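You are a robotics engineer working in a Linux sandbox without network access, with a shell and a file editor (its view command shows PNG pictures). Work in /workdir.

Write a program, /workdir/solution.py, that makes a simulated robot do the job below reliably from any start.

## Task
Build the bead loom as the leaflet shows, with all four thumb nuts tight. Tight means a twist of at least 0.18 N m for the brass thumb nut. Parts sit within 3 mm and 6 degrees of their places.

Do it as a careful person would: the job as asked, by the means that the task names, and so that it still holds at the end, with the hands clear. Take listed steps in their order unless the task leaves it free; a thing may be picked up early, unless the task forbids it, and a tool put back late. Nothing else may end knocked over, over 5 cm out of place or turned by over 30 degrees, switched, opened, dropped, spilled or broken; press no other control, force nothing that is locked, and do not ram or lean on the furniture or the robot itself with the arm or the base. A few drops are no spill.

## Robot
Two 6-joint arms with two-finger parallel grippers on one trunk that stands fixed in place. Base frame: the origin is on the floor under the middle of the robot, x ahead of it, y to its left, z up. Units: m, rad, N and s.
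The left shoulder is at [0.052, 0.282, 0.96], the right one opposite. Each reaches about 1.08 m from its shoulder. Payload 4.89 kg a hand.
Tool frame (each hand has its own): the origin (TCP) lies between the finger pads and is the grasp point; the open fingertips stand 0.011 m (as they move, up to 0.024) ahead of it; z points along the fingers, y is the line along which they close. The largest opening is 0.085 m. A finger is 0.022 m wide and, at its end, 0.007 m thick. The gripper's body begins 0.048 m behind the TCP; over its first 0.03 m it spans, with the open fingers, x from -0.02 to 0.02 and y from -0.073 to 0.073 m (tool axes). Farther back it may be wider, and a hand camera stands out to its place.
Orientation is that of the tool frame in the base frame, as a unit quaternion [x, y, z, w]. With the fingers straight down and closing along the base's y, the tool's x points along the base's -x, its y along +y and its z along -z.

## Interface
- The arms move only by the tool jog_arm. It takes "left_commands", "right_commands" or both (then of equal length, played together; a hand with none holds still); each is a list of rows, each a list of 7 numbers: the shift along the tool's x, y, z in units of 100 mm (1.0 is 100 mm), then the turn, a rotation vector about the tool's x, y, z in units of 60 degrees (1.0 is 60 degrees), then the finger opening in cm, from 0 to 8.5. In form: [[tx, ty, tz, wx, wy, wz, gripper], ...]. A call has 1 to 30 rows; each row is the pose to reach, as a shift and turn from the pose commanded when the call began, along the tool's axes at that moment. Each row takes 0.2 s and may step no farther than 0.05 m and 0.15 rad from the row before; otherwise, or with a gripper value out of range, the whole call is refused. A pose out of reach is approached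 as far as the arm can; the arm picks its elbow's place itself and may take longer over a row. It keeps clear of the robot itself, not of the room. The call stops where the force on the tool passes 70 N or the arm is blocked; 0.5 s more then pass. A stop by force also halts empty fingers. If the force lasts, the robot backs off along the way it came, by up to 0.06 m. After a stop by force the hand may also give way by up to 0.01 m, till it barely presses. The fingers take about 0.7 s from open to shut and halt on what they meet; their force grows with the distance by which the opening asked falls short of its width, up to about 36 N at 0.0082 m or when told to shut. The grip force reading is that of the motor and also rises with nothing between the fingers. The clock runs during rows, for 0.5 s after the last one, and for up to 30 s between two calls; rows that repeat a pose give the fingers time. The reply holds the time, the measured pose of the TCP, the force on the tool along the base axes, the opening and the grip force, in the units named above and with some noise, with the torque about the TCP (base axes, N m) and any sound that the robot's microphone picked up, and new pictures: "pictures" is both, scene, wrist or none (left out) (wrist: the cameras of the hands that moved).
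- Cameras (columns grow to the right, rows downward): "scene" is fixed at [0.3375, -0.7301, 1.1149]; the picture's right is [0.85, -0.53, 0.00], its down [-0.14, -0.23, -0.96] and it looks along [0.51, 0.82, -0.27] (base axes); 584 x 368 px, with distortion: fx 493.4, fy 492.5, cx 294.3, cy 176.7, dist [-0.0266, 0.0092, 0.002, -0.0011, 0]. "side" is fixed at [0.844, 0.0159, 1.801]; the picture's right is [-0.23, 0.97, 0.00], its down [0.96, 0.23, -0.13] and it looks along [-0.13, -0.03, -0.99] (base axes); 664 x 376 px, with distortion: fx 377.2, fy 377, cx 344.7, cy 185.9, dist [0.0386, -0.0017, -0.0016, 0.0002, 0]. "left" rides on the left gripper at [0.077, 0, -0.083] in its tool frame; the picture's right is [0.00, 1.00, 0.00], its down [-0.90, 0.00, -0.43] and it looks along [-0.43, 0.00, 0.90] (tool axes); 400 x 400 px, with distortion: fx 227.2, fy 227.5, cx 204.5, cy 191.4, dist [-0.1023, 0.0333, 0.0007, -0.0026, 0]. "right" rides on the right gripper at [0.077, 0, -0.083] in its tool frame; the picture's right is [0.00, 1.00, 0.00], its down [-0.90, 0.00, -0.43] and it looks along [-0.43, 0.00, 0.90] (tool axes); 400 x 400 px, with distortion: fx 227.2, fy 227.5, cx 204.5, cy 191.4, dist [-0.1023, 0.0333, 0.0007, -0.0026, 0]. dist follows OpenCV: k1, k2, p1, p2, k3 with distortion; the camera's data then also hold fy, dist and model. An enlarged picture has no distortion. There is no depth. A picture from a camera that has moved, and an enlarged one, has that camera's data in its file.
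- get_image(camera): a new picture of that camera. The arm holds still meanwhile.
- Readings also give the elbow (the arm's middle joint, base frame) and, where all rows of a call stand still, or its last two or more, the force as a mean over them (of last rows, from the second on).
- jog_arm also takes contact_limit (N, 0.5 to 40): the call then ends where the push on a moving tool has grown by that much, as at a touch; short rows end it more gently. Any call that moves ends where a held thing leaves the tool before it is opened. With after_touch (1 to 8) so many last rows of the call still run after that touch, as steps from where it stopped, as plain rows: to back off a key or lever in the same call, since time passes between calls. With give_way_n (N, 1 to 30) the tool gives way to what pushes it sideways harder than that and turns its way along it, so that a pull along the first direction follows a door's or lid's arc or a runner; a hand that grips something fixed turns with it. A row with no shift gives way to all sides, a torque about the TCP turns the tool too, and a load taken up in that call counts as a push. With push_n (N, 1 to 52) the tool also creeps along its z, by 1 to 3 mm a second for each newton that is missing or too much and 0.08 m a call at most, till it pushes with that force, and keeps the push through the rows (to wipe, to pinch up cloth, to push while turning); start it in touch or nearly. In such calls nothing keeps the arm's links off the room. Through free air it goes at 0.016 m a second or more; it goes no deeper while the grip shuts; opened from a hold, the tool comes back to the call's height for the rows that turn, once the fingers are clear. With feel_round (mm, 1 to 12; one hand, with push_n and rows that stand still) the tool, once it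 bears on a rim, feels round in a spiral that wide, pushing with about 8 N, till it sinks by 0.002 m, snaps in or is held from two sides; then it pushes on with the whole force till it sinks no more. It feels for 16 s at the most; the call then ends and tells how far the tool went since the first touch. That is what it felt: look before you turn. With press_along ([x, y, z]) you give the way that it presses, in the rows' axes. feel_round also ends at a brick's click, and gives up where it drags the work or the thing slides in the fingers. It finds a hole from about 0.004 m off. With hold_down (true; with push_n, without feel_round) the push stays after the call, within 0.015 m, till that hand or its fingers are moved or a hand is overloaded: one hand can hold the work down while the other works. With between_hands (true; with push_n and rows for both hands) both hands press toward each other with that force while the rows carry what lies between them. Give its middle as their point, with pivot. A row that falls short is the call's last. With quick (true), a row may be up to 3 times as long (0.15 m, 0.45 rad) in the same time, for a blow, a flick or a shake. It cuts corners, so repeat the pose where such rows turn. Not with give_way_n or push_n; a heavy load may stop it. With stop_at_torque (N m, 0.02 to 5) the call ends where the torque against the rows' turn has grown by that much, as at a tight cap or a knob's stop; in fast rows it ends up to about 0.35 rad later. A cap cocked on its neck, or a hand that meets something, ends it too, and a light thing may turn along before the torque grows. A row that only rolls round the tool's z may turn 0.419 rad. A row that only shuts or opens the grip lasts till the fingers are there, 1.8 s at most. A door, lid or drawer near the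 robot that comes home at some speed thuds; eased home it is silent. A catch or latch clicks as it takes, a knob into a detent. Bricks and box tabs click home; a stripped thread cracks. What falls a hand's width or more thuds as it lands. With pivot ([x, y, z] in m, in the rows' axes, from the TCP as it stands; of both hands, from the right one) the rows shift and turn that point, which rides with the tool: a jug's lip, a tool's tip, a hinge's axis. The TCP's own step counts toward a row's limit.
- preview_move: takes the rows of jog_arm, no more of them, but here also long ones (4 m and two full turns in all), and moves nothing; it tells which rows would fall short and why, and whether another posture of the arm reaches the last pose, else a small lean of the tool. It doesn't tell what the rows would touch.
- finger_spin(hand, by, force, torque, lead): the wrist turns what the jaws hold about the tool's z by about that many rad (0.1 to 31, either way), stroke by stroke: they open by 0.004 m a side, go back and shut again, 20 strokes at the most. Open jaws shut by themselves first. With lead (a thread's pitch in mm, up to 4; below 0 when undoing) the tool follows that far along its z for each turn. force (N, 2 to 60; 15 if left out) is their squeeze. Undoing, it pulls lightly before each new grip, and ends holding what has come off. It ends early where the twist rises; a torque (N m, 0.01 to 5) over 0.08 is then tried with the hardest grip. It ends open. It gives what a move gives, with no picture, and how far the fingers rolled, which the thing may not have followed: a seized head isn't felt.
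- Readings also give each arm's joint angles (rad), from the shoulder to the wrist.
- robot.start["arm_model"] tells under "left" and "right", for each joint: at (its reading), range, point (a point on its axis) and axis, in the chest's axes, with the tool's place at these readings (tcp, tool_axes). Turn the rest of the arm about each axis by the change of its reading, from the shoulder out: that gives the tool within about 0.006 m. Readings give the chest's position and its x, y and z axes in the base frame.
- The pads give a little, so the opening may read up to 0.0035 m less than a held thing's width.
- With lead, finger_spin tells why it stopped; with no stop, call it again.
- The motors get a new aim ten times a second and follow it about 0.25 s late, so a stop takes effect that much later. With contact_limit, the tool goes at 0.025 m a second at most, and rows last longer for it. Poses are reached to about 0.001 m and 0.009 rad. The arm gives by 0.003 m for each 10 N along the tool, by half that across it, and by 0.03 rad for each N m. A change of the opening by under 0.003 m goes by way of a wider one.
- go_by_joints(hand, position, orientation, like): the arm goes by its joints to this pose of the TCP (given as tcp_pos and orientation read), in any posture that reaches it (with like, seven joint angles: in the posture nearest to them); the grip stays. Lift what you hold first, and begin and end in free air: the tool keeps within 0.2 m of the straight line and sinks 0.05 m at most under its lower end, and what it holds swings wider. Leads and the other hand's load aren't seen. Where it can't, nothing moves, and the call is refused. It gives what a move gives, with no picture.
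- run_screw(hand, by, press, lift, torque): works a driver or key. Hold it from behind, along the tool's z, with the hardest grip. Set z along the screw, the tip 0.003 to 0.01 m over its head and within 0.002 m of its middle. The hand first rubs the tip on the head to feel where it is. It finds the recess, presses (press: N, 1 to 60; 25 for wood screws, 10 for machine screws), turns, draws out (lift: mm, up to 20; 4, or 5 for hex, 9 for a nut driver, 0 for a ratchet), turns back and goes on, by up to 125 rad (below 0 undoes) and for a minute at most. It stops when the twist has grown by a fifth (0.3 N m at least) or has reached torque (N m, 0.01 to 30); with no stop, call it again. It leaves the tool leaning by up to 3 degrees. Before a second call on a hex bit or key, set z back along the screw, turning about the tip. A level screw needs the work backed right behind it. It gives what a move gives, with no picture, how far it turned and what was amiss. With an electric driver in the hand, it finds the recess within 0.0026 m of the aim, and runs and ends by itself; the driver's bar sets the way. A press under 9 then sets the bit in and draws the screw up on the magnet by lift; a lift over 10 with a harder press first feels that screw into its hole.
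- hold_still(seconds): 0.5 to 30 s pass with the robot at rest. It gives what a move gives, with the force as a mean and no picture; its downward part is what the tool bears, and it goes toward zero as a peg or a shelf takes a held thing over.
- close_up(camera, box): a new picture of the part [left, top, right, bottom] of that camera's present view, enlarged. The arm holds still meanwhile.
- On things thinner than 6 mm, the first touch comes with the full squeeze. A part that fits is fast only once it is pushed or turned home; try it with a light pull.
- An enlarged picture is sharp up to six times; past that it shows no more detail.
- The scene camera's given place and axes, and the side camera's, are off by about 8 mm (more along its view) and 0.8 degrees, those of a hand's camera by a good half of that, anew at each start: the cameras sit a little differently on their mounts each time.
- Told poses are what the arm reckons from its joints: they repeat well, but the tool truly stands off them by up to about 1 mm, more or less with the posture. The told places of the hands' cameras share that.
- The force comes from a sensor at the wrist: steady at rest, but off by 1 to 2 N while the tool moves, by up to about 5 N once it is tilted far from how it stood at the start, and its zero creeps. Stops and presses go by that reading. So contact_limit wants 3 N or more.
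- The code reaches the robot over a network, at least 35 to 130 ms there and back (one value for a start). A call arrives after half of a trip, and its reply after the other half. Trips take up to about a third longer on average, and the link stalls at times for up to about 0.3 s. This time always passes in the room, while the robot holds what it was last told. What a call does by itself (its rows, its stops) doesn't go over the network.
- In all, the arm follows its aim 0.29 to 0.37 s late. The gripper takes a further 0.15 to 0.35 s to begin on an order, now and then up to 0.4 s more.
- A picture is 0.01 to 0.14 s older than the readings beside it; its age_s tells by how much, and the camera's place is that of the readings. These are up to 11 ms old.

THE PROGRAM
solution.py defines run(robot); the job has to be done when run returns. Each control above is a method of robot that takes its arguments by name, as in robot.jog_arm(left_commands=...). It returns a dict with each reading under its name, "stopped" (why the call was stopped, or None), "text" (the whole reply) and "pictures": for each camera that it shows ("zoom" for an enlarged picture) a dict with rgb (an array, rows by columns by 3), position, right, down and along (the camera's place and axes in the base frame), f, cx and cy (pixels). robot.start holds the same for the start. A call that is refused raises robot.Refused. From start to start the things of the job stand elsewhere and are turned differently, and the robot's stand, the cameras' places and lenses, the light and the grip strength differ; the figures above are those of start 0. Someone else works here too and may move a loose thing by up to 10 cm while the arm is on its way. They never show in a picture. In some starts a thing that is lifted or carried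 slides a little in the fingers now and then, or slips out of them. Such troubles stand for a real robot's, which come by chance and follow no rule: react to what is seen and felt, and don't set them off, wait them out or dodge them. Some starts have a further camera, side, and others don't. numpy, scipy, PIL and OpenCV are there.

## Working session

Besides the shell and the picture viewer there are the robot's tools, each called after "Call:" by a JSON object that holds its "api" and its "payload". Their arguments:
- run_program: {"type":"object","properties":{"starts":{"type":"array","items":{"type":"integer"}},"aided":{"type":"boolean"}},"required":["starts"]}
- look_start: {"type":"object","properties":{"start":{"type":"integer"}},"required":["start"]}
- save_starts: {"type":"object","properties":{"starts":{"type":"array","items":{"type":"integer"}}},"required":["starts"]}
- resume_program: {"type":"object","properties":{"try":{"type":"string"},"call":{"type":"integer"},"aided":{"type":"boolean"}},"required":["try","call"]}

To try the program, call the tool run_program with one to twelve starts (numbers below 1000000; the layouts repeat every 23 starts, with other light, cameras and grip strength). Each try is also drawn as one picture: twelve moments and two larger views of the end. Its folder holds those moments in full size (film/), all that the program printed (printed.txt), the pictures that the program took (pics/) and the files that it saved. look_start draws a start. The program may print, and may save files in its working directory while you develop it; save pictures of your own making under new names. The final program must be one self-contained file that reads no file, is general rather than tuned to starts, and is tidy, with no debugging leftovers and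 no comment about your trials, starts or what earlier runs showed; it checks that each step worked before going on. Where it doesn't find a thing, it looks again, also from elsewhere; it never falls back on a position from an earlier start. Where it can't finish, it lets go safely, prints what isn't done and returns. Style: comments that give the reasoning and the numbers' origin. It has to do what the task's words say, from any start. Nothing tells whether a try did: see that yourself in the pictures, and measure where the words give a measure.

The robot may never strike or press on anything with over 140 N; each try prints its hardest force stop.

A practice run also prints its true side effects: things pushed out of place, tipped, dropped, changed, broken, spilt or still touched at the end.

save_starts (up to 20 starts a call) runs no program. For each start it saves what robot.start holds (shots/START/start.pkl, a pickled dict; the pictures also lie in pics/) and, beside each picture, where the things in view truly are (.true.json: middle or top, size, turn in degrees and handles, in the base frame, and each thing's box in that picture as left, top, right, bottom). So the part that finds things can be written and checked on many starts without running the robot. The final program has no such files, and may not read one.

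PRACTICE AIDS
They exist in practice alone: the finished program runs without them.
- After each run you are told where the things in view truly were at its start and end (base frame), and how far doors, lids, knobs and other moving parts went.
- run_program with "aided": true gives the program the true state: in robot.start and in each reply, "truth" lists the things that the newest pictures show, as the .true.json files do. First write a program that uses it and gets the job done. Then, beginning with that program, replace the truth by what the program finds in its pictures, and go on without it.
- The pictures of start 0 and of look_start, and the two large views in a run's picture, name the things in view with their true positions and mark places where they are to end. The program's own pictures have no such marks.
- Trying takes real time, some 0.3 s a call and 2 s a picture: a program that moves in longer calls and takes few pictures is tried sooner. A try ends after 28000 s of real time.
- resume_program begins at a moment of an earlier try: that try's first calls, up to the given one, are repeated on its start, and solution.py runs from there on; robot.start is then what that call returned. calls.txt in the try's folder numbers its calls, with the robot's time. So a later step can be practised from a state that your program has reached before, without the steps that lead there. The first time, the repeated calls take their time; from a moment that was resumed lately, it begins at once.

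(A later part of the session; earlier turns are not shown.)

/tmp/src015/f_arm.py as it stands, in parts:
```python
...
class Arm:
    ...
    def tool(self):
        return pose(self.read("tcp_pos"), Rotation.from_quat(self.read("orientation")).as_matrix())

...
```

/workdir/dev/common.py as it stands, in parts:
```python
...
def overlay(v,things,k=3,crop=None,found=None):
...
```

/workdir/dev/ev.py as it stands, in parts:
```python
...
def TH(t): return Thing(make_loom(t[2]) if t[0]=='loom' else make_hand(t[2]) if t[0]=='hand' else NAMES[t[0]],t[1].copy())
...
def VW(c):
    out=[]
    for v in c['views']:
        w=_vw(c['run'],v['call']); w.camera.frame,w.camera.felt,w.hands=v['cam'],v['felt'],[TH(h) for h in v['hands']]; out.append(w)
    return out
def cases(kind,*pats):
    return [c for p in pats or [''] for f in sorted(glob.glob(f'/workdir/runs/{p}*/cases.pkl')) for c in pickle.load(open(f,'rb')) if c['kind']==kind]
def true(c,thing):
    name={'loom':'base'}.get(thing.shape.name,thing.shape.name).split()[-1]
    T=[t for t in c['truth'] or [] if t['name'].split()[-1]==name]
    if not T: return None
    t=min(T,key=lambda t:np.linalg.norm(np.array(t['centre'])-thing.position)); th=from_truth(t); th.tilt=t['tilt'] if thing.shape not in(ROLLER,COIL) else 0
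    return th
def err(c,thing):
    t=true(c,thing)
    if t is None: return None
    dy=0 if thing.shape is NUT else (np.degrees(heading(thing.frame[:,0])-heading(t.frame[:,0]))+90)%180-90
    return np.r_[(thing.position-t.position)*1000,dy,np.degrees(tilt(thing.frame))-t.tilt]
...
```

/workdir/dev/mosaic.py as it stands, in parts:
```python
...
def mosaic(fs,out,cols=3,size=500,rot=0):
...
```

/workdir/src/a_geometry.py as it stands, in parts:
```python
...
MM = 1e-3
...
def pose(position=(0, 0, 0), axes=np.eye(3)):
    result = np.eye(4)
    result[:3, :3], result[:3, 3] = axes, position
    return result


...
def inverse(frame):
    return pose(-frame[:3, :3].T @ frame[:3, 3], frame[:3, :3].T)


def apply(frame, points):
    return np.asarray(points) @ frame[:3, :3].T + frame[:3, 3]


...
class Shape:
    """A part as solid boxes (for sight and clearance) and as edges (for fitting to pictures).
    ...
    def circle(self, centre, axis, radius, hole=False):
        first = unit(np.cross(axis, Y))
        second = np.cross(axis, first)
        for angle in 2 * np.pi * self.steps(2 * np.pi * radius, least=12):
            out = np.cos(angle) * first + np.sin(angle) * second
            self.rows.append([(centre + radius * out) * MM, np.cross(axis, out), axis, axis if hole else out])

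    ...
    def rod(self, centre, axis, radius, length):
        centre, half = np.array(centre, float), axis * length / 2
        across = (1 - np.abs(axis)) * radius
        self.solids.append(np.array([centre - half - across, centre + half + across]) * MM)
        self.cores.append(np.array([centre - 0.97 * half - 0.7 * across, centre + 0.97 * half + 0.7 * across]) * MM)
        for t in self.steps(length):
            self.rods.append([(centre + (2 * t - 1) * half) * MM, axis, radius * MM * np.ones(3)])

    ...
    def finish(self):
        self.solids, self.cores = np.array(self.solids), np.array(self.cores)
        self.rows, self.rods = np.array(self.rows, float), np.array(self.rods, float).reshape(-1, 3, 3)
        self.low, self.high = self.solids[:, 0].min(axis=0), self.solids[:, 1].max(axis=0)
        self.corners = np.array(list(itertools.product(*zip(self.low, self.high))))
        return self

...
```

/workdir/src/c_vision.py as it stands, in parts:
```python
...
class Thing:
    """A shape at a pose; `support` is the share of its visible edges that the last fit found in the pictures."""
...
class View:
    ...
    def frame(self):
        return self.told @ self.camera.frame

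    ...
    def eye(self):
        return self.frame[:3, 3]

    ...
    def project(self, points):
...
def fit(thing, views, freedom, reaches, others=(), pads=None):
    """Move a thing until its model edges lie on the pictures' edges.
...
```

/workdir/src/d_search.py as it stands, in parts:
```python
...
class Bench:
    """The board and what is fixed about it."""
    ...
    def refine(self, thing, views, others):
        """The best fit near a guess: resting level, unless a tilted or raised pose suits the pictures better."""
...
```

```bash
cd /workdir/dev; cat ov.py replay.py cases.py ev.py; sed -n '122,133p;202,298p' ../runs/016_start7/log.txt | cut -c1-200 | grep -v "get_image\|close_up"
```

```text
# overlays of the results of sight / see_held / refit_loom at given call numbers: ov.py RUN n n n ...
from replay import *
import replay, common
want=list(map(int,sys.argv[2:])); R=Replay(sys.argv[1],max(want)); ims={}
def grab(view,things):
    if R.n in want: ims.setdefault((R.n,id(view)),[view,[]])[1].extend(Thing(t.shape,t.frame.copy()) for t in things)
def hook(cls,name,f):
    old=getattr(cls,name)
    def g(self,*a,**k):
        r=old(self,*a,**k); f(self,a,r); return r
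    setattr(cls,name,g)
hook(Bench,'refine',lambda s,a,r:grab(a[1][0],[r]) if len(a[1])==1 else None)
hook(Job,'see_held',lambda s,a,r:grab(a[1],[r]))
hook(Job,'refit_loom',lambda s,a,r:grab(a[0][0],[s.site.loom]) if len(a[0])==1 else None)
_STATE_=replay._STATE; _STATE_['log']='/tmp/replay.txt'
import io,contextlib
with contextlib.redirect_stdout(io.StringIO()): run(R)
out=[overlay(v,t,k=2) for v,t in ims.values()]
cols=min(len(out),3 if len(out)>4 else 2)
mosaic(out,'/workdir/dev/v.png',cols,800 if cols<3 else 600); print([k[0] for k in ims])
# replays a recorded try through the present sources: python3 replay.py RUN [hook code]
from common import *
exec(compile(open('/workdir/dev/x_dev.py').read(),'x_dev.py','exec'))
def unpack(r):
    r=dict(r)
    if r.get('pictures'): r['pictures']={k:dict(p,rgb=cv2.imdecode(np.frombuffer(p['rgb'],np.uint8),1)) for k,p in r['pictures'].items()}
    return r
class End(BaseException): pass
class Replay:
    class Refused(Exception): pass
    def __init__(s,run,stop=None):
        s.calls=pickle.load(open(glob.glob(f'/workdir/runs/{run}*/calls.pkl')[0],'rb')); s.start=unpack(s.calls[0][2]); s.n=0; s.stop=stop or len(s.calls)-1
    def __getattr__(s,name):
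        def g(**k):
            s.n+=1
            if s.n>s.stop: raise End('end of record')
            m,a,r=s.calls[s.n]
            if m!=name or sorted(a)!=sorted(k): raise End(f'diverged at {s.n}: {m} {sorted(a)} vs {name} {sorted(k)}')
            if isinstance(r,str): raise s.Refused(r)
            return unpack(r)
        return g
if __name__=='__main__':
    _STATE['log']='/tmp/replay.txt'; run(Replay(sys.argv[1],int(sys.argv[2]) if len(sys.argv)>2 else None))
# cases.py RUN...: replays a try with its own solution.py and saves the inputs of every vision step in a neutral form
import sys,glob,pickle,os,io,contextlib,cv2,numpy as np
def unpack(r):
    r=dict(r)
    if r.get('pictures'): r['pictures']={k:dict(p,rgb=cv2.imdecode(np.frombuffer(p['rgb'],np.uint8),1)) for k,p in r['pictures'].items()}
    return r
class End(BaseException): pass
class Replay:
    class Refused(Exception): pass
    def __init__(s,d): s.calls=pickle.load(open(d+'/calls.pkl','rb')); s.start=unpack(s.calls[0][2]); s.n=0; s.truth=s.start.get('truth'); s.pics={}
    def __getattr__(s,name):
        def g(**k):
            s.n+=1
            if s.n>=len(s.calls): raise End()
            m,a,r=s.calls[s.n]; assert m==name,(s.n,m,name)
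            if isinstance(r,str): raise s.Refused(r)
            if r.get('pictures'): s.truth=r.get('truth')
            return unpack(r)
        return g
def collect(d):
    G={}; exec(compile(open(d+'/solution.py').read().split('# ================= development')[0],'s','exec'),G); R=Replay(d); out=[]; J=[None]; depth=[0]
    looms={}; ml=G['make_loom']
    def make_loom(f): s=ml(f); looms[id(s)]=f; return s
    G['make_loom']=make_loom
    hands={}; mh=G['make_hand']
    def make_hand(f): s=mh(f); hands[id(s)]=f; return s
    G['make_hand']=make_hand
    th=lambda t:(t.shape.name,t.frame.copy(),looms.get(id(t.shape),hands.get(id(t.shape))))
    oi=G['View'].__init__
    def vi(s,*a,**k): oi(s,*a,**k); s.call=R.n
    G['View'].__init__=vi
    vw=lambda v:dict(call=v.call,cam=v.camera.frame.copy(),felt=v.camera.felt,hands=[th(h) for h in v.hands])
    def hook(cls,name,f):
        old=getattr(G[cls],name)
        def g(self,*a,**k):
            c=f(self,*a,**k) if not depth[0] else None
            if c: c.update(kind=name,n=R.n,truth=R.truth,run=os.path.basename(d)); out.append(c)
            depth[0]+=1
            try: return old(self,*a,**k)
            finally: depth[0]-=1
        setattr(G[cls],name,g)
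    site=lambda j:dict(bench=j.site.bench.frame.copy(),base=j.site.base.frame.copy() if j.site.base else None,filled=j.site.filled,loose=[th(p) for p in j.site.loose])
    hook('Bench','search',lambda s,shape,count,views,others:dict(bench=s.frame.copy(),shape=shape.name,count=count,views=[vw(v) for v in views],others=[th(o) for o in others]))
    hook('Bench','refine',lambda s,t,views,others,rough=False:dict(bench=s.frame.copy(),thing=th(t),views=[vw(v) for v in views],others=[th(o) for o in others]))
    hook('Job','see_held',lambda s,arm,view,others=():dict(site(s),tool=arm.tool,thing=(s.held[arm].part.shape.name,arm.tool@G['inverse'](s.held[arm].grip.frame),None),views=[vw(view)],others=[th(o) for o in others]))
    hook('Job','refit_loom',lambda s,views,others=():dict(site(s),views=[vw(v) for v in views],others=[th(o) for o in others]))
    hook('Job','sits_in',lambda s,index,views:dict(site(s),index=index,views=[vw(v) for v in views]))
    with contextlib.redirect_stdout(io.StringIO()):
        try: G['run'](R)
        except BaseException as e: err=repr(e)
        else: err=''
    pickle.dump(out,open(d+'/cases.pkl','wb')); print(d,len(out),R.n,len(R.calls),err[:80])
if __name__=='__main__':
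    for p in sys.argv[1:]:
        for d in sorted(glob.glob(f'/workdir/runs/{p}*')):
            if not os.path.exists(d+'/cases.pkl'): collect(d)
# helpers to evaluate the present vision code on saved cases
from common import *
from cases import unpack
import functools,types
NAMES={s.name:s for s in(BOARD,BASE,DISH,SIDE,RAIL,NUT,ROLLER,COIL,RACKS,TABLE,LEAFLET)}
def TH(t): return Thing(make_loom(t[2]) if t[0]=='loom' else make_hand(t[2]) if t[0]=='hand' else NAMES[t[0]],t[1].copy())
@functools.lru_cache(2)
def calls(run): return pickle.load(open(f'/workdir/runs/{run}/calls.pkl','rb'))
@functools.lru_cache(40)
def _vw(run,call):
    p,=unpack(calls(run)[call][2])['pictures'].values(); return View(p)
def VW(c):
    out=[]
    for v in c['views']:
        w=_vw(c['run'],v['call']); w.camera.frame,w.camera.felt,w.hands=v['cam'],v['felt'],[TH(h) for h in v['hands']]; out.append(w)
    return out
def cases(kind,*pats):
    return [c for p in pats or [''] for f in sorted(glob.glob(f'/workdir/runs/{p}*/cases.pkl')) for c in pickle.load(open(f,'rb')) if c['kind']==kind]
def true(c,thing):
    name={'loom':'base'}.get(thing.shape.name,thing.shape.name).split()[-1]
    T=[t for t in c['truth'] or [] if t['name'].split()[-1]==name]
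    if not T: return None
    t=min(T,key=lambda t:np.linalg.norm(np.array(t['centre'])-thing.position)); th=from_truth(t); th.tilt=t['tilt'] if thing.shape not in(ROLLER,COIL) else 0
    return th
def err(c,thing):
    t=true(c,thing)
    if t is None: return None
    dy=0 if thing.shape is NUT else (np.degrees(heading(thing.frame[:,0])-heading(t.frame[:,0]))+90)%180-90
    return np.r_[(thing.position-t.position)*1000,dy,np.degrees(tilt(thing.frame))-t.tilt]
def job(c):
    j=Job.__new__(Job); j.site=s=Site(Bench(c['bench']),[]); s.base=Thing(BASE,c['base'].copy()); s.filled=c['filled']; s.loose=[TH(p) for p in c['loose']]; j.held={}; return j
  #66 t=138.5 L 2rows  [847.8 270.4 827.4] F [0.  0.3 0.2] Tz 0.020 w 39.6 j 0.02 
  > take [left side@[860.5 270.3 774.7] yaw -0.0 tilt 0.0 s=0.82 err [ 0.5  0.3 -0.3] true yaw 0.0 tilt 0 cost 0.12 lean 0.00] T[848.5 270.3 798.6]/180.0/0.0
    #67 t=140.8 L 8rows {'contact_limit': 4} [848.4 270.4 799.3] F [ 0.1 -0.2  0.2] Tz 0.020 w 39.6 j 0.02 
    #68 t=142.4 L 1rows  [848.3 270.3 799.3] F [-0.5  0.2  0.4] Tz 0.010 w 15.8 j 0.02 
  #69 t=143.7 L 3rows  [848.3 270.3 810.6] F [ 0.1  0.1 -1.5] Tz 0.010 w 15.8 j 0.02 
< fetch = True 
> insert [left side@[860.5 270.3 774.7] yaw -0.0 tilt 0.0 s=0.82 err [  0.5   0.3 -12.3] true yaw 0.0 tilt 0 cost 0.12 lean 0.00] 1
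  #70 t=145.8 L 20rows  [849.2 245.9 896.3] F [0.1 1.3 0. ] Tz 0.010 w 0.0 j -0.11 STOP stopped in row 8 (left hand): the held thing left the tool; the comman
  !! the left arm was stopped (stopped in row 8 (left hand): the held thing left the tool; the commanded pose is now the measured one)
> free_hands
  #71 t=146.9 L 2rows  [848.8 246.2 921.1] F [0.1 0.3 0. ] Tz -0.020 w 0.0 j -0.10 
  #72 t=150.5 L 14rows  [ 457.7  416.5 1009.9] F [0.4 0.2 0.2] Tz -0.010 w 0.0 j -0.33 
> stand_up [left side@[856.3 249.7 757.7] yaw 0.4 tilt 90.0 s=0.45 err [ 1.3  0.7 -3.3] true yaw 0.0 tilt 98 cost 0.85 lean 0.00] [right side@[856.3 249.7 757.7] yaw 0.4 tilt 90.0 s=0.45 err [ 1.3  0.
  > fetch [left side@[856.3 249.7 757.7] yaw 0.4 tilt 90.0 s=0.45 err [ 1.3  0.7 -3.3] true yaw 0.0 tilt 98 cost 0.85 lean 0.00]
    #110 t=225.2 L 21rows  [901.8 250.1 802.7] F [-0.2  0.4  0.5] Tz 0.010 w 65.9 j 0.05 
    > sight left side@[856.3 249.7 757.7] yaw 0.4 tilt 90.0 s=0.45 err [-39.7  -5.3  -4.3] true yaw 0.0 tilt 99
    < sight = T[854.1 255.5 757.7]/0.1/90.0 err [-41.9   0.5  -4.3] true yaw 0.0 tilt 99
  < fetch = False 
> stand_up [left side@[854.1 255.5 757.7] yaw 0.1 tilt 90.0 s=0.45 err [-41.9   0.5  -4.3] true yaw 0.0 tilt 99 cost 0.85 lean 0.00] [right side@[854.1 255.5 757.7] yaw 0.1 tilt 90.0 s=0.45 err [-41.9
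  > fetch [left side@[854.1 255.5 757.7] yaw 0.1 tilt 90.0 s=0.45 err [-41.9   0.5  -4.3] true yaw 0.0 tilt 99 cost 0.85 lean 0.00]
    #112 t=227.8 L 8rows  [899.3 255.4 802.3] F [ 0.3 -0.2  0.2] Tz 0.030 w 65.9 j 0.04 
    > sight left side@[854.1 255.5 757.7] yaw 0.1 tilt 90.0 s=0.45 err [-41.9   0.5  -4.3] true yaw 0.0 tilt 99
    < sight = T[854.  255.3 757.7]/0.1/90.0 err [-42.    0.3  -4.3] true yaw 0.0 tilt 99
    #114 t=229.0 L 2rows  [899.7 255.2 787.6] F [0.  0.3 0.5] Tz 0.030 w 65.9 j 0.04 
    > take [left side@[854.  255.3 757.7] yaw 0.1 tilt 90.0 s=0.45 err [-42.    0.3  -4.3] true yaw 0.0 tilt 99 cost 0.85 lean 0.00] T[899.  255.3 781.8]/-179.9/0.0
      #115 t=230.2 L 2rows {'contact_limit': 4} [899.6 255.4 781.8] F [0.1 0.4 0.5] Tz 0.020 w 65.9 j 0.04 
      #116 t=232.4 L 1rows  [899.5 255.4 782. ] F [0.3 0.4 0.6] Tz 0.030 w 51.1 j 0.04 
    #117 t=233.7 L 3rows  [899.4 255.1 793.6] F [-0.3  0.2 -1.5] Tz 0.020 w 51.1 j 0.04 
  < fetch = True 
  #118 t=237.0 L 13rows  [804.2  42.1 906.9] F [-1.9 -0.5 -2.6] Tz 0.210 w 51.1 j 0.17 
  #119 t=241.5 R 18rows  [741.4 -24.8 938.7] F [1.3 1.2 2. ] Tz 0.110 w 40.0 j 0.14 
  > see_held left . = side@[759.1  24.6 889.5] yaw 1.8 tilt 44.8 s=0.49 err [-41.9  -3.4  -2.5] true yaw 2.0 tilt 54 
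  #121 t=242.8 R 2rows  [740.6 -13.5 928.2] F [2.  0.5 1.8] Tz 0.170 w 40.0 j 0.16 
  > take [right side@[854.  255.3 757.7] yaw 0.1 tilt 90.0 s=0.45 err [ -0.  255.3 -34.3] true yaw -91.0 tilt 0 cost 0.00 lean 0.79] T[739.8   7.1 906.6]/-178.2/44.8
    #122 t=245.1 R 8rows {'contact_limit': 4} [739.3   7.5 907. ] F [1.1 1.8 1.5] Tz 0.090 w 40.0 j 0.20 
    #123 t=246.7 R 1rows  [739.4   7.5 907.4] F [ 0.6 -0.1  2.9] Tz 0.210 w 15.8 j 0.20 
  #124 t=248.2 L 1rows  [804.5  42.  907.6] F [-2.1 -0.3 -1.2] Tz 0.210 w 66.2 j 0.17 
  #125 t=249.5 L 3rows  [803.4  84.4 949.6] F [-1.8 -0.5 -1.5] Tz 0.190 w 66.2 j 0.10 
  #126 t=253.2 L 15rows  [ 459.7  419.5 1010.6] F [ 0.   0.  -0.2] Tz 0.010 w 66.2 j -0.34 
  > insert [right side@[854.  255.3 757.7] yaw 0.1 tilt 90.0 s=0.45 err [ -0.  255.3 -34.3] true yaw -91.0 tilt 0 cost 0.00 lean 0.79] 2
    #127 t=258.4 R 22rows  [774.  -17.7 895.4] F [-0.1  0.   0.7] Tz -0.010 w 15.8 j -1.21 
    > align right T[ 0. 40. 42.]/0.0/0.0
      > see_held right . = side@[773.5   1.2 870.9] yaw 89.3 tilt 0.1 s=0.44 err [ -1.5 -42.8  -1.1] true yaw 89.0 tilt 1 
      > refit_loom . . = 0.7836 base@[813.6  -0.7 749.7] yaw 88.9 tilt 0.0 s=0.79 err [-0.4 -1.7 -0.3] true yaw -91.0 tilt 0
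    < align = T[774.  -18.8 816.2]/-91.1/0.0 
    > seat right T[774.  -18.8 816.2]/-91.1/0.0 0.0662
      #129 t=259.7 R 2rows  [773.7 -18.4 886.2] F [-0.1 -0.5  1.5] Tz 0.000 w 15.8 j -1.21 
      #130 t=261.2 R 12rows {'contact_limit': 4} [773.7 -18.4 883.2] F [-0.5  0.7  1.1] Tz 0.010 w 15.8 j -1.20 STOP stopped in row 5 (right hand): the force on the tool changed by as muc
      > wiggle right 0.0015
        #131 t=265.6 R 18rows {'push_n': 4} [773.6 -18.2 883.1] F [-0.2 -0.3  3.8] Tz -0.020 w 15.8 j -1.20 
      #132 t=266.8 R 10rows {'contact_limit': 4} [773.6 -18.2 883.1] F [ 0.7 -0.7  1. ] Tz -0.040 w 15.8 j -1.20 STOP stopped in row 3 (right hand): the force on the tool changed by as muc
      > wiggle right 0.0020
        #133 t=271.1 R 18rows {'push_n': 4} [773.6 -17.5 882.9] F [-0.8  0.7  3.7] Tz -0.030 w 15.8 j -1.20 
      #134 t=272.3 R 10rows {'contact_limit': 4} [773.6 -17.5 882.9] F [0.  0.2 1.8] Tz -0.010 w 15.8 j -1.20 STOP stopped in row 3 (right hand): the force on the tool changed by as muc
    < seat = False 
    #135 t=273.6 R 3rows  [773.7 -18.4 895.1] F [-0.3  0.  -0.1] Tz -0.010 w 15.8 j -1.20 
    #136 t=275.1 R 4rows  [773.7 -18.4 895.2] F [-0.4  0.2  0. ] Tz -0.020 w 15.8 j -1.20 
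    > align right T[ 0. 40. 42.]/0.0/0.0
      > see_held right . = side@[773.6  10.5 871.6] yaw 88.8 tilt 1.1 s=0.53 err [ -1.4 -33.5   1.6] true yaw 89.0 tilt 0 
      > refit_loom . . = 0.8099 base@[813.8  -0.6 749.7] yaw 88.9 tilt 0.0 s=0.79 err [-0.2 -1.6 -0.3] true yaw -91.0 tilt 0
    < align = T[774.1 -28.2 815.9]/-91.1/1.2 
    > seat right T[774.1 -28.2 815.9]/-91.1/1.2 0.0662
      #138 t=276.4 R 2rows  [774.4 -27.5 886.2] F [-1.1  0.   1. ] Tz 0.010 w 15.8 j -1.21 
      #139 t=277.8 R 12rows {'contact_limit': 4} [774.2 -27.7 883.9] F [-0.6 -0.1  1.3] Tz 0.000 w 15.8 j -1.21 STOP stopped in row 4 (right hand): the force on the tool changed by as muc
      > wiggle right 0.0015
        #140 t=282.2 R 18rows {'push_n': 4} [773.8 -27.6 883.2] F [1.3 1.1 3. ] Tz 0.010 w 15.8 j -1.21 
      #141 t=283.2 R 11rows {'contact_limit': 4} [773.8 -27.7 883.2] F [0.  0.1 2.4] Tz 0.010 w 15.8 j -1.21 STOP stopped in row 2 (right hand): the force on the tool changed by as muc
      > wiggle right 0.0020
        #142 t=287.6 R 18rows {'push_n': 4} [773.8 -26.6 883.1] F [-1.4  2.2  5.7] Tz -0.050 w 15.8 j -1.21 
      #143 t=288.9 R 11rows {'contact_limit': 4} [773.8 -26.6 883.1] F [-0.1  0.   2.3] Tz -0.010 w 15.8 j -1.21 STOP stopped in row 4 (right hand): the force on the tool changed by as muc
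    < seat = False 
    #144 t=290.2 R 3rows  [774.3 -28.1 898.2] F [-0.3  0.1  0.7] Tz -0.020 w 15.8 j -1.21 
    #145 t=291.8 R 4rows  [774.3 -28.1 898.2] F [-0.4 -0.1  0.7] Tz -0.020 w 15.8 j -1.21 
    > align right T[ 0. 40. 42.]/0.0/0.0
      > see_held right . = side@[773.8   0.1 873.6] yaw 89.0 tilt 0.6 s=0.55 err [ -1.2 -33.9   0.6] true yaw 89.0 tilt 0 
      > refit_loom . . = 0.7579 base@[813.6  -0.7 749.7] yaw 88.9 tilt 0.0 s=0.79 err [-0.4 -1.7 -0.3] true yaw -91.0 tilt 0
    < align = T[774.  -27.9 816.6]/-91.3/2.0 
    > seat right T[774.  -27.9 816.6]/-91.3/2.0 0.0662
      #147 t=293.1 R 2rows  [773.6 -27.2 886.5] F [-0.3 -0.5  2.4] Tz -0.010 w 15.8 j -1.21 
      #148 t=294.7 R 12rows {'contact_limit': 4} [773.8 -27.7 883.3] F [-0.2 -0.3  2.2] Tz -0.020 w 15.8 j -1.21 STOP stopped in row 5 (right hand): the force on the tool changed by as muc
      > wiggle right 0.0015
        #149 t=299.0 R 18rows {'push_n': 4} [773.6 -27.5 883.3] F [ 1.1 -0.5  3.9] Tz -0.080 w 15.8 j -1.20 
      #150 t=300.2 R 10rows {'contact_limit': 4} [773.6 -27.6 883.3] F [ 1.1 -0.4  1.8] Tz -0.020 w 15.8 j -1.20 STOP stopped in row 3 (right hand): the force on the tool changed by as muc
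      > wiggle right 0.0020
        #151 t=304.5 R 18rows {'push_n': 4} [773.3 -26.7 883.2] F [-1.1 -0.5  4.9] Tz -0.050 w 15.8 j -1.20 
      #152 t=305.6 R 10rows {'contact_limit': 4} [773.5 -27.  883.2] F [ 0.2 -0.2  1.3] Tz -0.020 w 15.8 j -1.20 STOP stopped in row 3 (right hand): the force on the tool changed by as muc
    < seat = False 
    #153 t=307.0 R 3rows  [773.9 -27.8 900.1] F [-0.2 -0.7 -0.1] Tz -0.010 w 15.8 j -1.20 
    !! the side does not go into its place
  !! the side does not go into its place
> free_hands
  > put_aside right
    #154 t=308.2 R 2rows  [774.  -27.7 900.2] F [-0.1 -0.6  0.2] Tz -0.010 w 15.8 j -1.20 
    > set_down right T[730.  183.3 798.9]/-89.9/0.0
      #155 t=310.9 R 9rows  [729.5 183.  895.7] F [-0.8 -0.2  1.3] Tz -0.010 w 15.8 j -0.99 
      #156 t=315.4 R 19rows {'contact_limit': 4} [730.1 183.2 805. ] F [ 0.1 -0.2  1.5] Tz 0.000 w 15.8 j -0.99 
      #157 t=317.3 R 6rows {'contact_limit': 4} [729.6 183.5 799.9] F [0.7 0.8 1.9] Tz 0.030 w 15.8 j -0.99 STOP stopped in row 6 (right hand): the force on the tool changed by as muc
      #158 t=318.7 R 1rows  [729.6 183.2 800.1] F [-0.4  0.1  0.2] Tz 0.010 w 25.6 j -0.99 
      #159 t=320.5 R 5rows  [729.5 183.2 870.3] F [-0.3 -0.6  0.2] Tz -0.020 w 25.6 j -0.99 
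      > sight right side@[730.  203.7 774.7] yaw 90.1 tilt 0.0 s=0.45 err [  1.  -41.3  -0.3] true yaw 90.0 tilt 0
      < sight = T[728.4 200.  774.7]/90.4/0.0 err [ -0.6 -45.   -0.3] true yaw 90.0 tilt 0
  #161 t=325.7 R 22rows  [ 460.7 -420.1 1007.9] F [0.4 0.2 1. ] Tz -0.010 w 25.6 j -0.34 
```

```bash
cd /workdir/dev; (python3 cases.py 016_start3 016_start9 > /tmp/c1.txt &) ; python3 cases.py 016_start7 016_start13; sleep 5; cat /tmp/c1.txt
cat > ev4.py <<'E'
# see_held cases: both trials, errors and pictures
from ev import *
C=cases('see_held',*sys.argv[2:]); want=sys.argv[1]
ims=[]
for c in C:
    if c['thing'][0].split()[0]!=want: continue
    v,=VW(c); tool=c['tool']; out=[]; T=[]
    for freedom, reaches in (((2, 0.7, 0.3, 0, 2, 8), (3, 1.5, 1, 0.6)), ((8, 0.7, 8, 0, 150, 8), (10, 4, 2, 1, 0.6))):
        p=TH(c['thing']); fit(p,[v],np.kron(np.eye(2),tool[:3,:3])*freedom*MM,reaches,[TH(o) for o in c['others']]); T.append(p)
        out.append('s=%.2f '%p.support+str(apply(inverse(tool),p.position)*1000-apply(inverse(tool),c['thing'][1][:3,3])*1000))
    t=true(c,T[0]); print(c['run'],c['n'],*out,'true',apply(inverse(tool),t.position)*1000-apply(inverse(tool),c['thing'][1][:3,3])*1000)
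    u=v.project(T[0].position).astype(int); r=200 if want=='nut' else 90
    crop=(0,0,*v.size) if want=='nut' else (max(u[0]-r,0),max(u[1]-r,0),u[0]+r,u[1]+r)
    ims.append(overlay(v,T[:1],k=4 if want!='nut' else 2,crop=crop))
mosaic(ims[:12],'/workdir/dev/v.png',4,450)
E
python3 ev4.py coil 016
```

```text
/workdir/runs/016_start7 119 529 530 
/workdir/runs/016_start13 113 492 493 
/workdir/runs/016_start3 93 446 447 
/workdir/runs/016_start9 129 543 544 
016_start13 216 s=0.69 [ 0.64 -0.65 -0.18] s=0.79 [-3.21 -0.5   3.52] true [-1.35 -0.35  1.39]
016_start13 225 s=0.66 [-1.59 -0.43  0.43] s=0.77 [-2.89 -0.36  1.72] true [-1.04 -0.29 -0.33]
016_start13 239 s=0.67 [ 2.02 -0.3   0.06] s=0.82 [-3.26 -0.13  4.86] true [-0.47 -0.38  0.59]
016_start13 248 s=0.65 [ 1.43 -0.11  0.27] s=0.82 [-2.66 -0.07  3.77] true [ 0.23 -0.51  0.89]
016_start13 257 s=0.69 [ 1.93 -0.27  0.09] s=0.85 [-2.97 -0.23  4.31] true [ 0.27 -0.05  1.2 ]
016_start13 300 s=0.71 [ 0.2  -0.29  0.19] s=0.75 [-4.23 -0.22  4.37] true [-1.14  0.41  1.11]
016_start3 134 s=0.57 [-0.67 -0.31  0.44] s=0.70 [-3.58  0.07  4.14] true [-2.9  -0.41  0.36]
016_start3 148 s=0.58 [-1.56 -0.24  0.49] s=0.67 [-4.71  0.12  6.74] true [-1.83 -0.57  0.48]
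016_start7 238 s=0.82 [-1.65 -0.47  0.58] s=0.79 [-1.36 -0.47  0.22] true [ 0.09 -0.09 -0.62]
016_start7 251 s=0.77 [-1.12 -0.2   0.59] s=0.75 [-0.85 -0.19  3.42] true [-0.06  0.04  0.08]
016_start9 157 s=0.73 [-0.39 -0.23  0.17] s=0.91 [-4.25 -0.13  4.61] true [-1.47 -0.96 -0.11]
016_start9 166 s=0.67 [-0.11  0.42  0.12] s=0.88 [-3.6   0.38  3.27] true [-1.08  0.04 -0.81]
016_start9 175 s=0.65 [1.68 0.19 0.31] s=0.85 [-3.16  0.09  3.05] true [-0.97 -0.52 -0.11]
016_start9 219 s=0.74 [ 1.19 -0.16  0.12] s=0.85 [-1.9  -0.03  3.56] true [-0.05 -0.2  -0.61]
016_start9 232 s=0.51 [0.77 0.2  0.09] s=0.56 [-8.21  0.27  0.58] true [-4.82  0.1  -6.39]
016_start9 241 s=0.58 [ 0.19 -0.4   0.12] s=0.64 [-9.66  0.02  4.17] true [-4.7  -0.44 -6.71]
016_start9 250 s=0.53 [ 0.93 -0.46 -0.02] s=0.60 [ 3.5  -0.22 -9.04] true [-4.    0.04 -6.27]
```

View /workdir/dev/v.png

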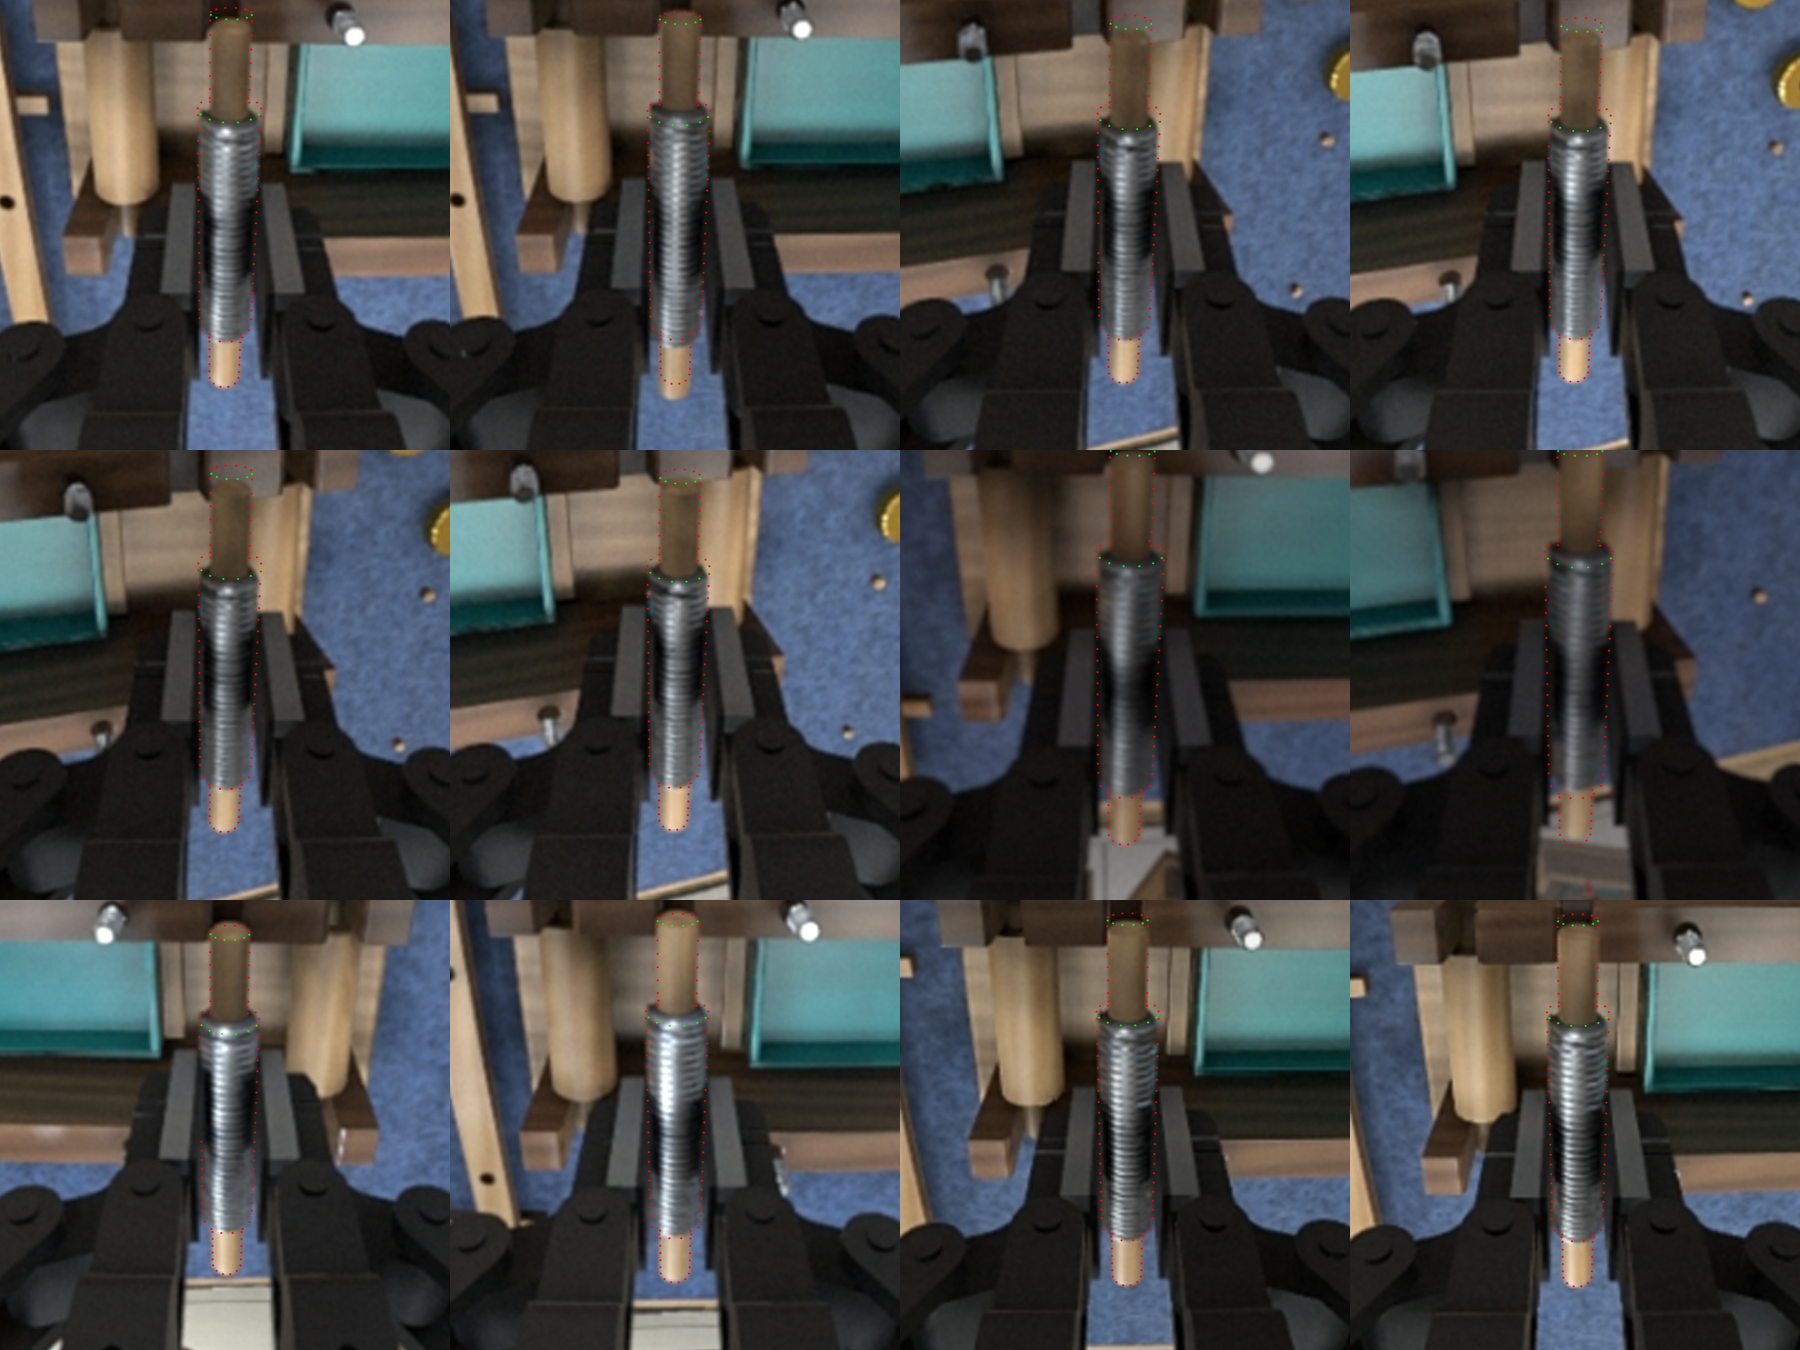

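```bash
cd /workdir/dev; cat > ev5.py <<'E'
from ev import *
want=sys.argv[1]; ims=[]
for c in cases('refine',*sys.argv[2:]):
    if c['thing'][0].split()[0]!=want or len(c['views'])>1: continue
    v,=VW(c); b=Bench(c['bench']); r=b.refine(TH(c['thing']),[v],[TH(o) for o in c['others']])
    print(c['run'],c['n'],'%.2f'%r.support,err(c,r),v.size)
    ims.append(overlay(v,[r],k=3))
mosaic(ims[:6],'/workdir/dev/v.png',3,640)
E
python3 ev5.py coil 016
```

```text
016_start13 210 0.62 [-1.39 -0.09  0.78 -0.4   0.  ] [400 400]
016_start13 233 0.72 [-0.32 -0.42  0.78 -0.37  0.  ] [400 400]
016_start13 270 0.56 [-0.58  0.68  0.78 -0.12  0.  ] [400 400]
016_start13 294 0.64 [-1.06  0.48  0.78 -0.17  0.  ] [400 400]
016_start3 128 0.62 [-2.58  0.55  0.55  0.05  0.  ] [400 400]
016_start3 142 0.66 [-1.82  0.68  0.55  0.08  0.  ] [400 400]
016_start7 232 0.70 [ 0.09 -0.54 -0.32 -0.03  0.  ] [400 400]
016_start7 245 0.73 [-0.12 -0.47 -0.32 -0.01  0.  ] [400 400]
016_start9 151 0.66 [-1.41  0.18 -0.01  0.    0.  ] [400 400]
016_start9 189 0.72 [ 0.3   0.53 -6.51 -2.85  0.  ] [400 400]
016_start9 213 0.63 [-0.25  0.64 -0.01 -0.41  0.  ] [400 400]
016_start9 226 0.79 [-3.84  0.37 -6.51 -2.28  0.  ] [400 400]
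016_start9 264 0.70 [-0.3   0.57 -0.51  0.14  0.  ] [400 400]
016_start9 288 0.04 [101.84 -15.02 -54.51  -3.57   0.  ] [400 400]
```

View /workdir/dev/v.png

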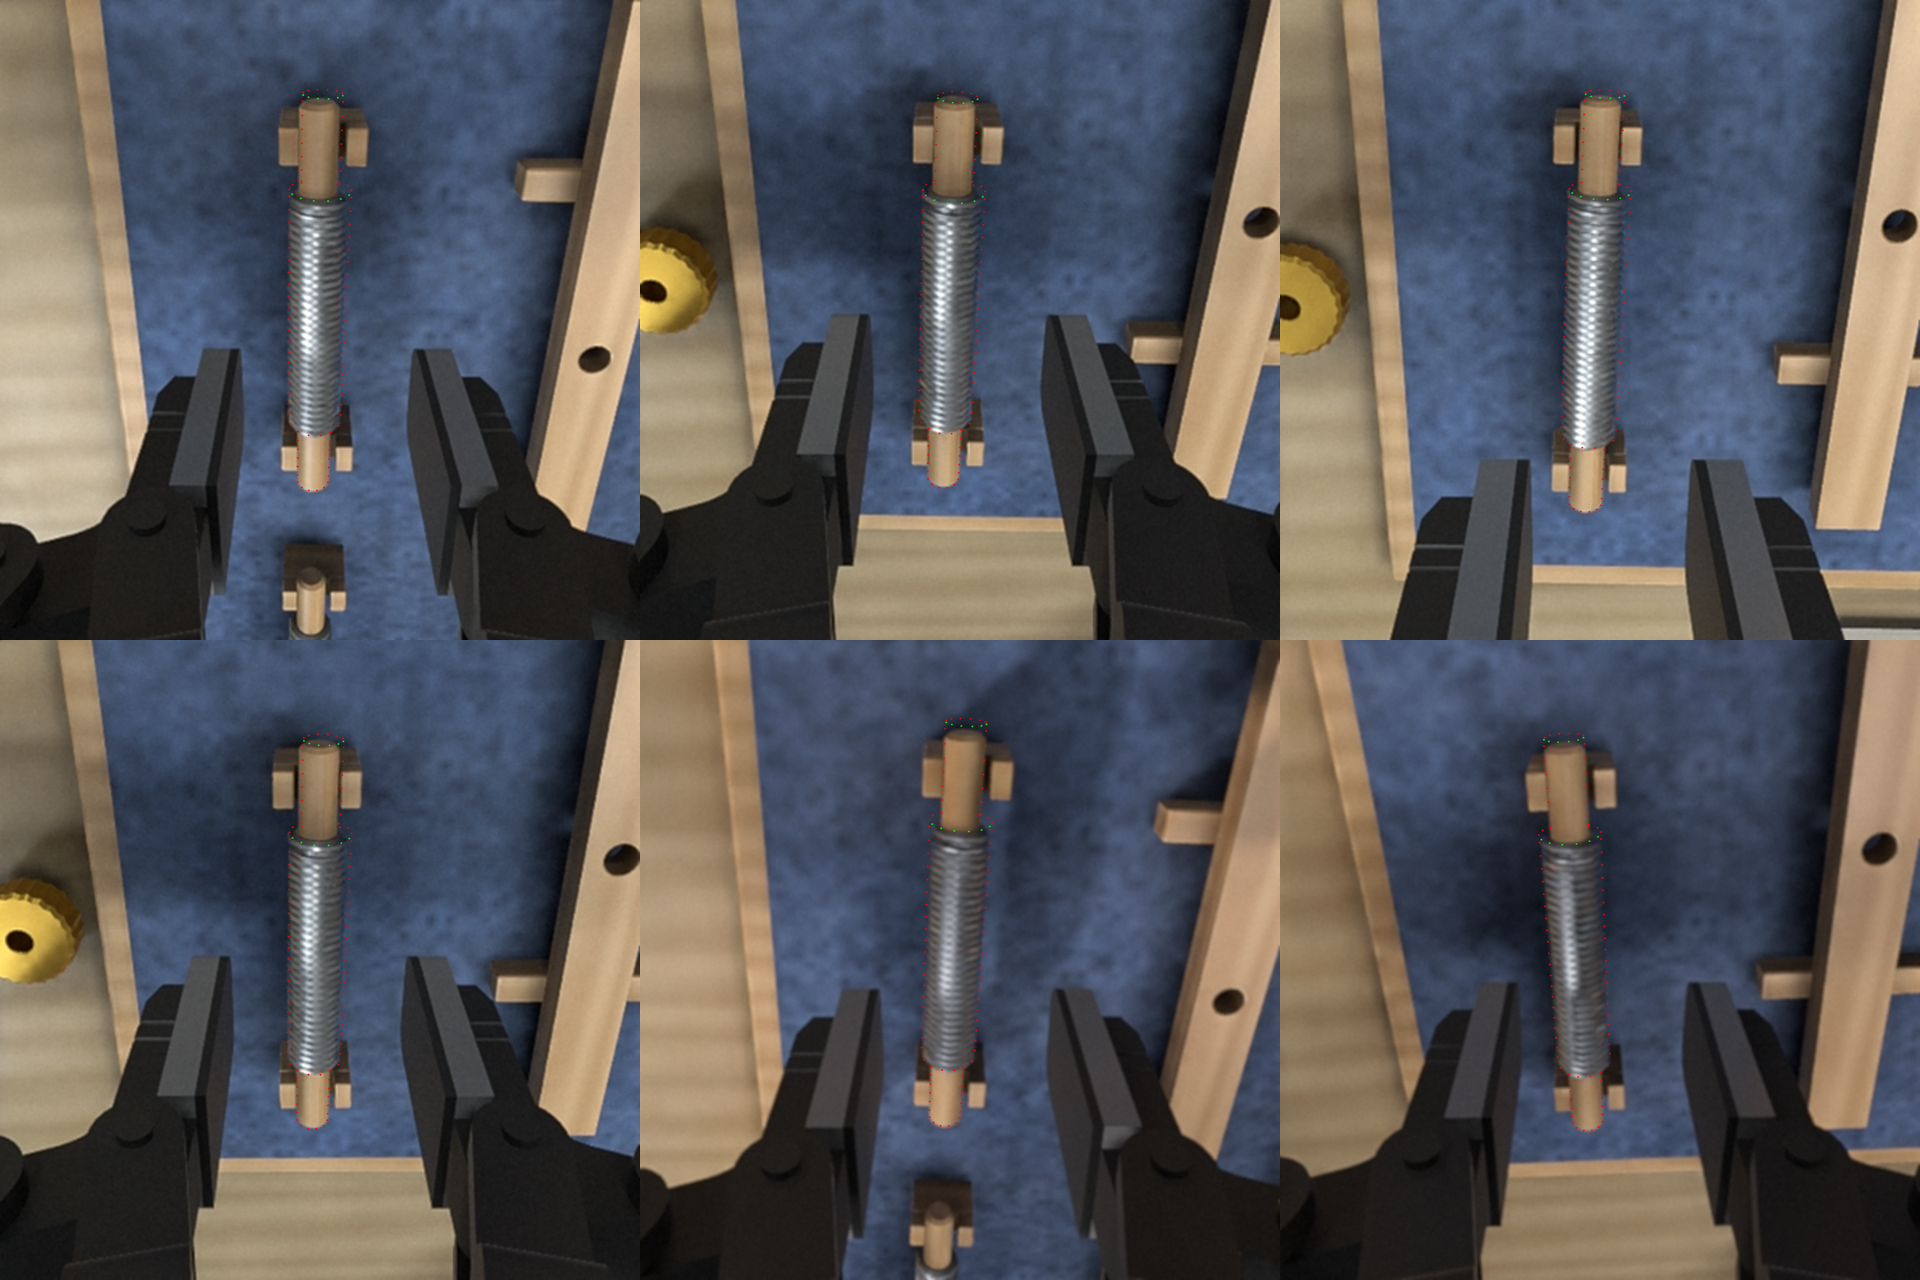

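```bash
cd /workdir/dev; cat > ev6.py <<'E'
from ev import *
want=sys.argv[1]
def mk(R,e,er,p,pe,per):
    s=Shape('coil bar' if want=='coil' else 'roller','steel' if want=='coil' else 'wood',3)
    s.rod((0,0,0),X,R,2*e)
    for g in(-1,1):
        s.rod(((e+pe)/2*g,0,0),X,p,pe-e); s.circle(e*g*X,g*X,er); s.circle(pe*g*X,g*X,per)
    return s.finish()
D=[]
for c in cases('refine','016')+cases('see_held','016'):
    if c['thing'][0].split()[0]!=want or len(c['views'])>1 or (c['run']=='016_start9' and c['n'] in(189,226,288,232,241,250)): continue
    v=copy.copy(VW(c)[0]); v.camera=copy.copy(v.camera); t=TH(c['thing']); tr=true(c,t); f=pose(tr.position,t.frame[:3,:3]); D.append((c,v,f,[TH(o) for o in c['others']]))
def score(P,verbose=False):
    s=mk(*P); out=[]
    for c,v,f,o in D:
        t=Thing(s,f.copy()); fit(t,[v],np.array([2,2,0.3,0,0,20])*MM,(2,1.2,0.8,0.5),o); out.append(t.support)
        if verbose: print(c['run'],c['n'],c['kind'],'%.2f'%t.support,(t.position-f[:3,3])*1000)
    return np.mean(out)
P=[6.5,30,6.5,4,50,4] if want=='coil' else [11,30,11,4,50,4]
best=score(P); print(P,best)
for rnd in range(2):
    for i in range(6):
        for d in(-1.2,-0.8,-0.4,-0.2,0.2,0.4):
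            Q=list(P0 if d!=-1.2 else (P0:=list(P))); Q[i]=round(Q[i]+d,2); s=score(Q)
            if s>best: best,P=s,Q
        print(P,'%.3f'%best,flush=True)
score(P,True)
E
(python3 ev6.py roller > /tmp/r.txt &); python3 ev6.py coil; sleep 3; cat /tmp/r.txt
```

```text
[6.5, 30, 6.5, 4, 50, 4] 0.64835702944369
[6.1, 30, 6.5, 4, 50, 4] 0.731
[6.1, 29.2, 6.5, 4, 50, 4] 0.746
[6.1, 29.2, 6.1, 4, 50, 4] 0.757
[6.1, 29.2, 6.1, 4, 50, 4] 0.757
[6.1, 29.2, 6.1, 4, 48.8, 4] 0.790
[6.1, 29.2, 6.1, 4, 48.8, 4.2] 0.794
[6.1, 29.2, 6.1, 4, 48.8, 4.2] 0.794
[6.1, 29.6, 6.1, 4, 48.8, 4.2] 0.804
[6.1, 29.6, 6.1, 4, 48.8, 4.2] 0.804
[6.1, 29.6, 6.1, 4, 48.8, 4.2] 0.804
[6.1, 29.6, 6.1, 4, 48.8, 4.2] 0.804
[6.1, 29.6, 6.1, 4, 48.8, 4.2] 0.804
016_start13 210 refine 0.80 [-0.05 -0.31 -0.01]
016_start13 233 refine 0.77 [ 0.18 -0.61 -0.01]
016_start13 270 refine 0.76 [ 0.73  0.36 -0.01]
016_start13 294 refine 0.75 [ 0.46  0.13 -0.29]
016_start3 128 refine 0.78 [-1.02  0.68 -0.12]
016_start3 142 refine 0.77 [-1.1   0.85  0.59]
016_start7 232 refine 0.84 [-0.13 -0.52  0.37]
016_start7 245 refine 0.81 [-0.19 -0.42  0.15]
016_start9 151 refine 0.88 [-0.15  0.2  -0.21]
016_start9 213 refine 0.80 [-0.16  0.32 -0.19]
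016_start9 264 refine 0.71 [ 0.38  0.54 -0.21]
016_start13 216 see_held 0.79 [ 0.03 -0.34  0.4 ]
016_start13 225 see_held 0.69 [-0.27 -0.29  0.09]
016_start13 239 see_held 0.82 [-0.34  0.13 -0.31]
016_start13 248 see_held 0.79 [ 0.65  0.13 -0.02]
016_start13 257 see_held 0.84 [ 0.98 -0.45 -0.27]
016_start13 300 see_held 0.82 [-0.41 -1.01  0.61]
016_start3 134 see_held 0.76 [-1.5   0.3  -0.41]
016_start3 148 see_held 0.68 [-0.77  0.56 -0.33]
016_start7 238 see_held 0.85 [ 0.08 -0.34 -0.04]
016_start7 251 see_held 0.90 [-0.08 -0.24 -0.02]
016_start9 157 see_held 0.90 [-0.45  0.63 -0.06]
016_start9 166 see_held 0.90 [ 0.16  0.15 -0.46]
016_start9 175 see_held 0.79 [-1.82  0.61  0.01]
016_start9 219 see_held 0.89 [-0.73 -0.02 -0.37]
[11, 30, 11, 4, 50, 4] 0.778932687464214
[10.8, 30, 11, 4, 50, 4] 0.787
[10.8, 29.8, 11, 4, 50, 4] 0.788
[10.8, 29.8, 11, 4, 50, 4] 0.788
[10.8, 29.8, 11, 4, 50, 4] 0.788
[10.8, 29.8, 11, 4, 48.8, 4] 0.825
[10.8, 29.8, 11, 4, 48.8, 3.8] 0.833
[10.8, 29.8, 11, 4, 48.8, 3.8] 0.833
[10.8, 29.8, 11, 4, 48.8, 3.8] 0.833
[10.8, 29.8, 11, 4, 48.8, 3.8] 0.833
[10.8, 29.8, 11, 4, 48.8, 3.8] 0.833
[10.8, 29.8, 11, 4, 48.8, 3.8] 0.833
[10.8, 29.8, 11, 4, 48.8, 3.8] 0.833
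016_start13 179 refine 0.92 [ 0.7  -0.55  0.45]
016_start13 194 refine 0.88 [ 0.57 -0.47  0.48]
016_start3 97 refine 0.79 [1.27 0.09 0.46]
016_start3 112 refine 0.79 [1.26 0.37 0.39]
016_start7 201 refine 0.81 [ 0.05  0.69 -0.15]
016_start7 216 refine 0.82 [ 0.26  0.95 -0.11]
016_start9 120 refine 0.91 [-0.03 -0.18  0.54]
016_start9 135 refine 0.87 [0.04 0.03 0.07]
016_start13 185 see_held 0.78 [ 0.45 -0.08  0.07]
016_start13 200 see_held 0.90 [-0.22 -0.55 -0.1 ]
016_start3 103 see_held 0.80 [0.59 0.2  0.31]
016_start3 118 see_held 0.82 [0.41 0.26 0.29]
016_start7 207 see_held 0.79 [ 0.28  1.15 -0.5 ]
016_start7 222 see_held 0.83 [-0.   -0.11 -0.24]
016_start9 126 see_held 0.79 [-0.24  0.11  0.17]
016_start9 141 see_held 0.83 [-0.18 -0.06 -0.21]
```

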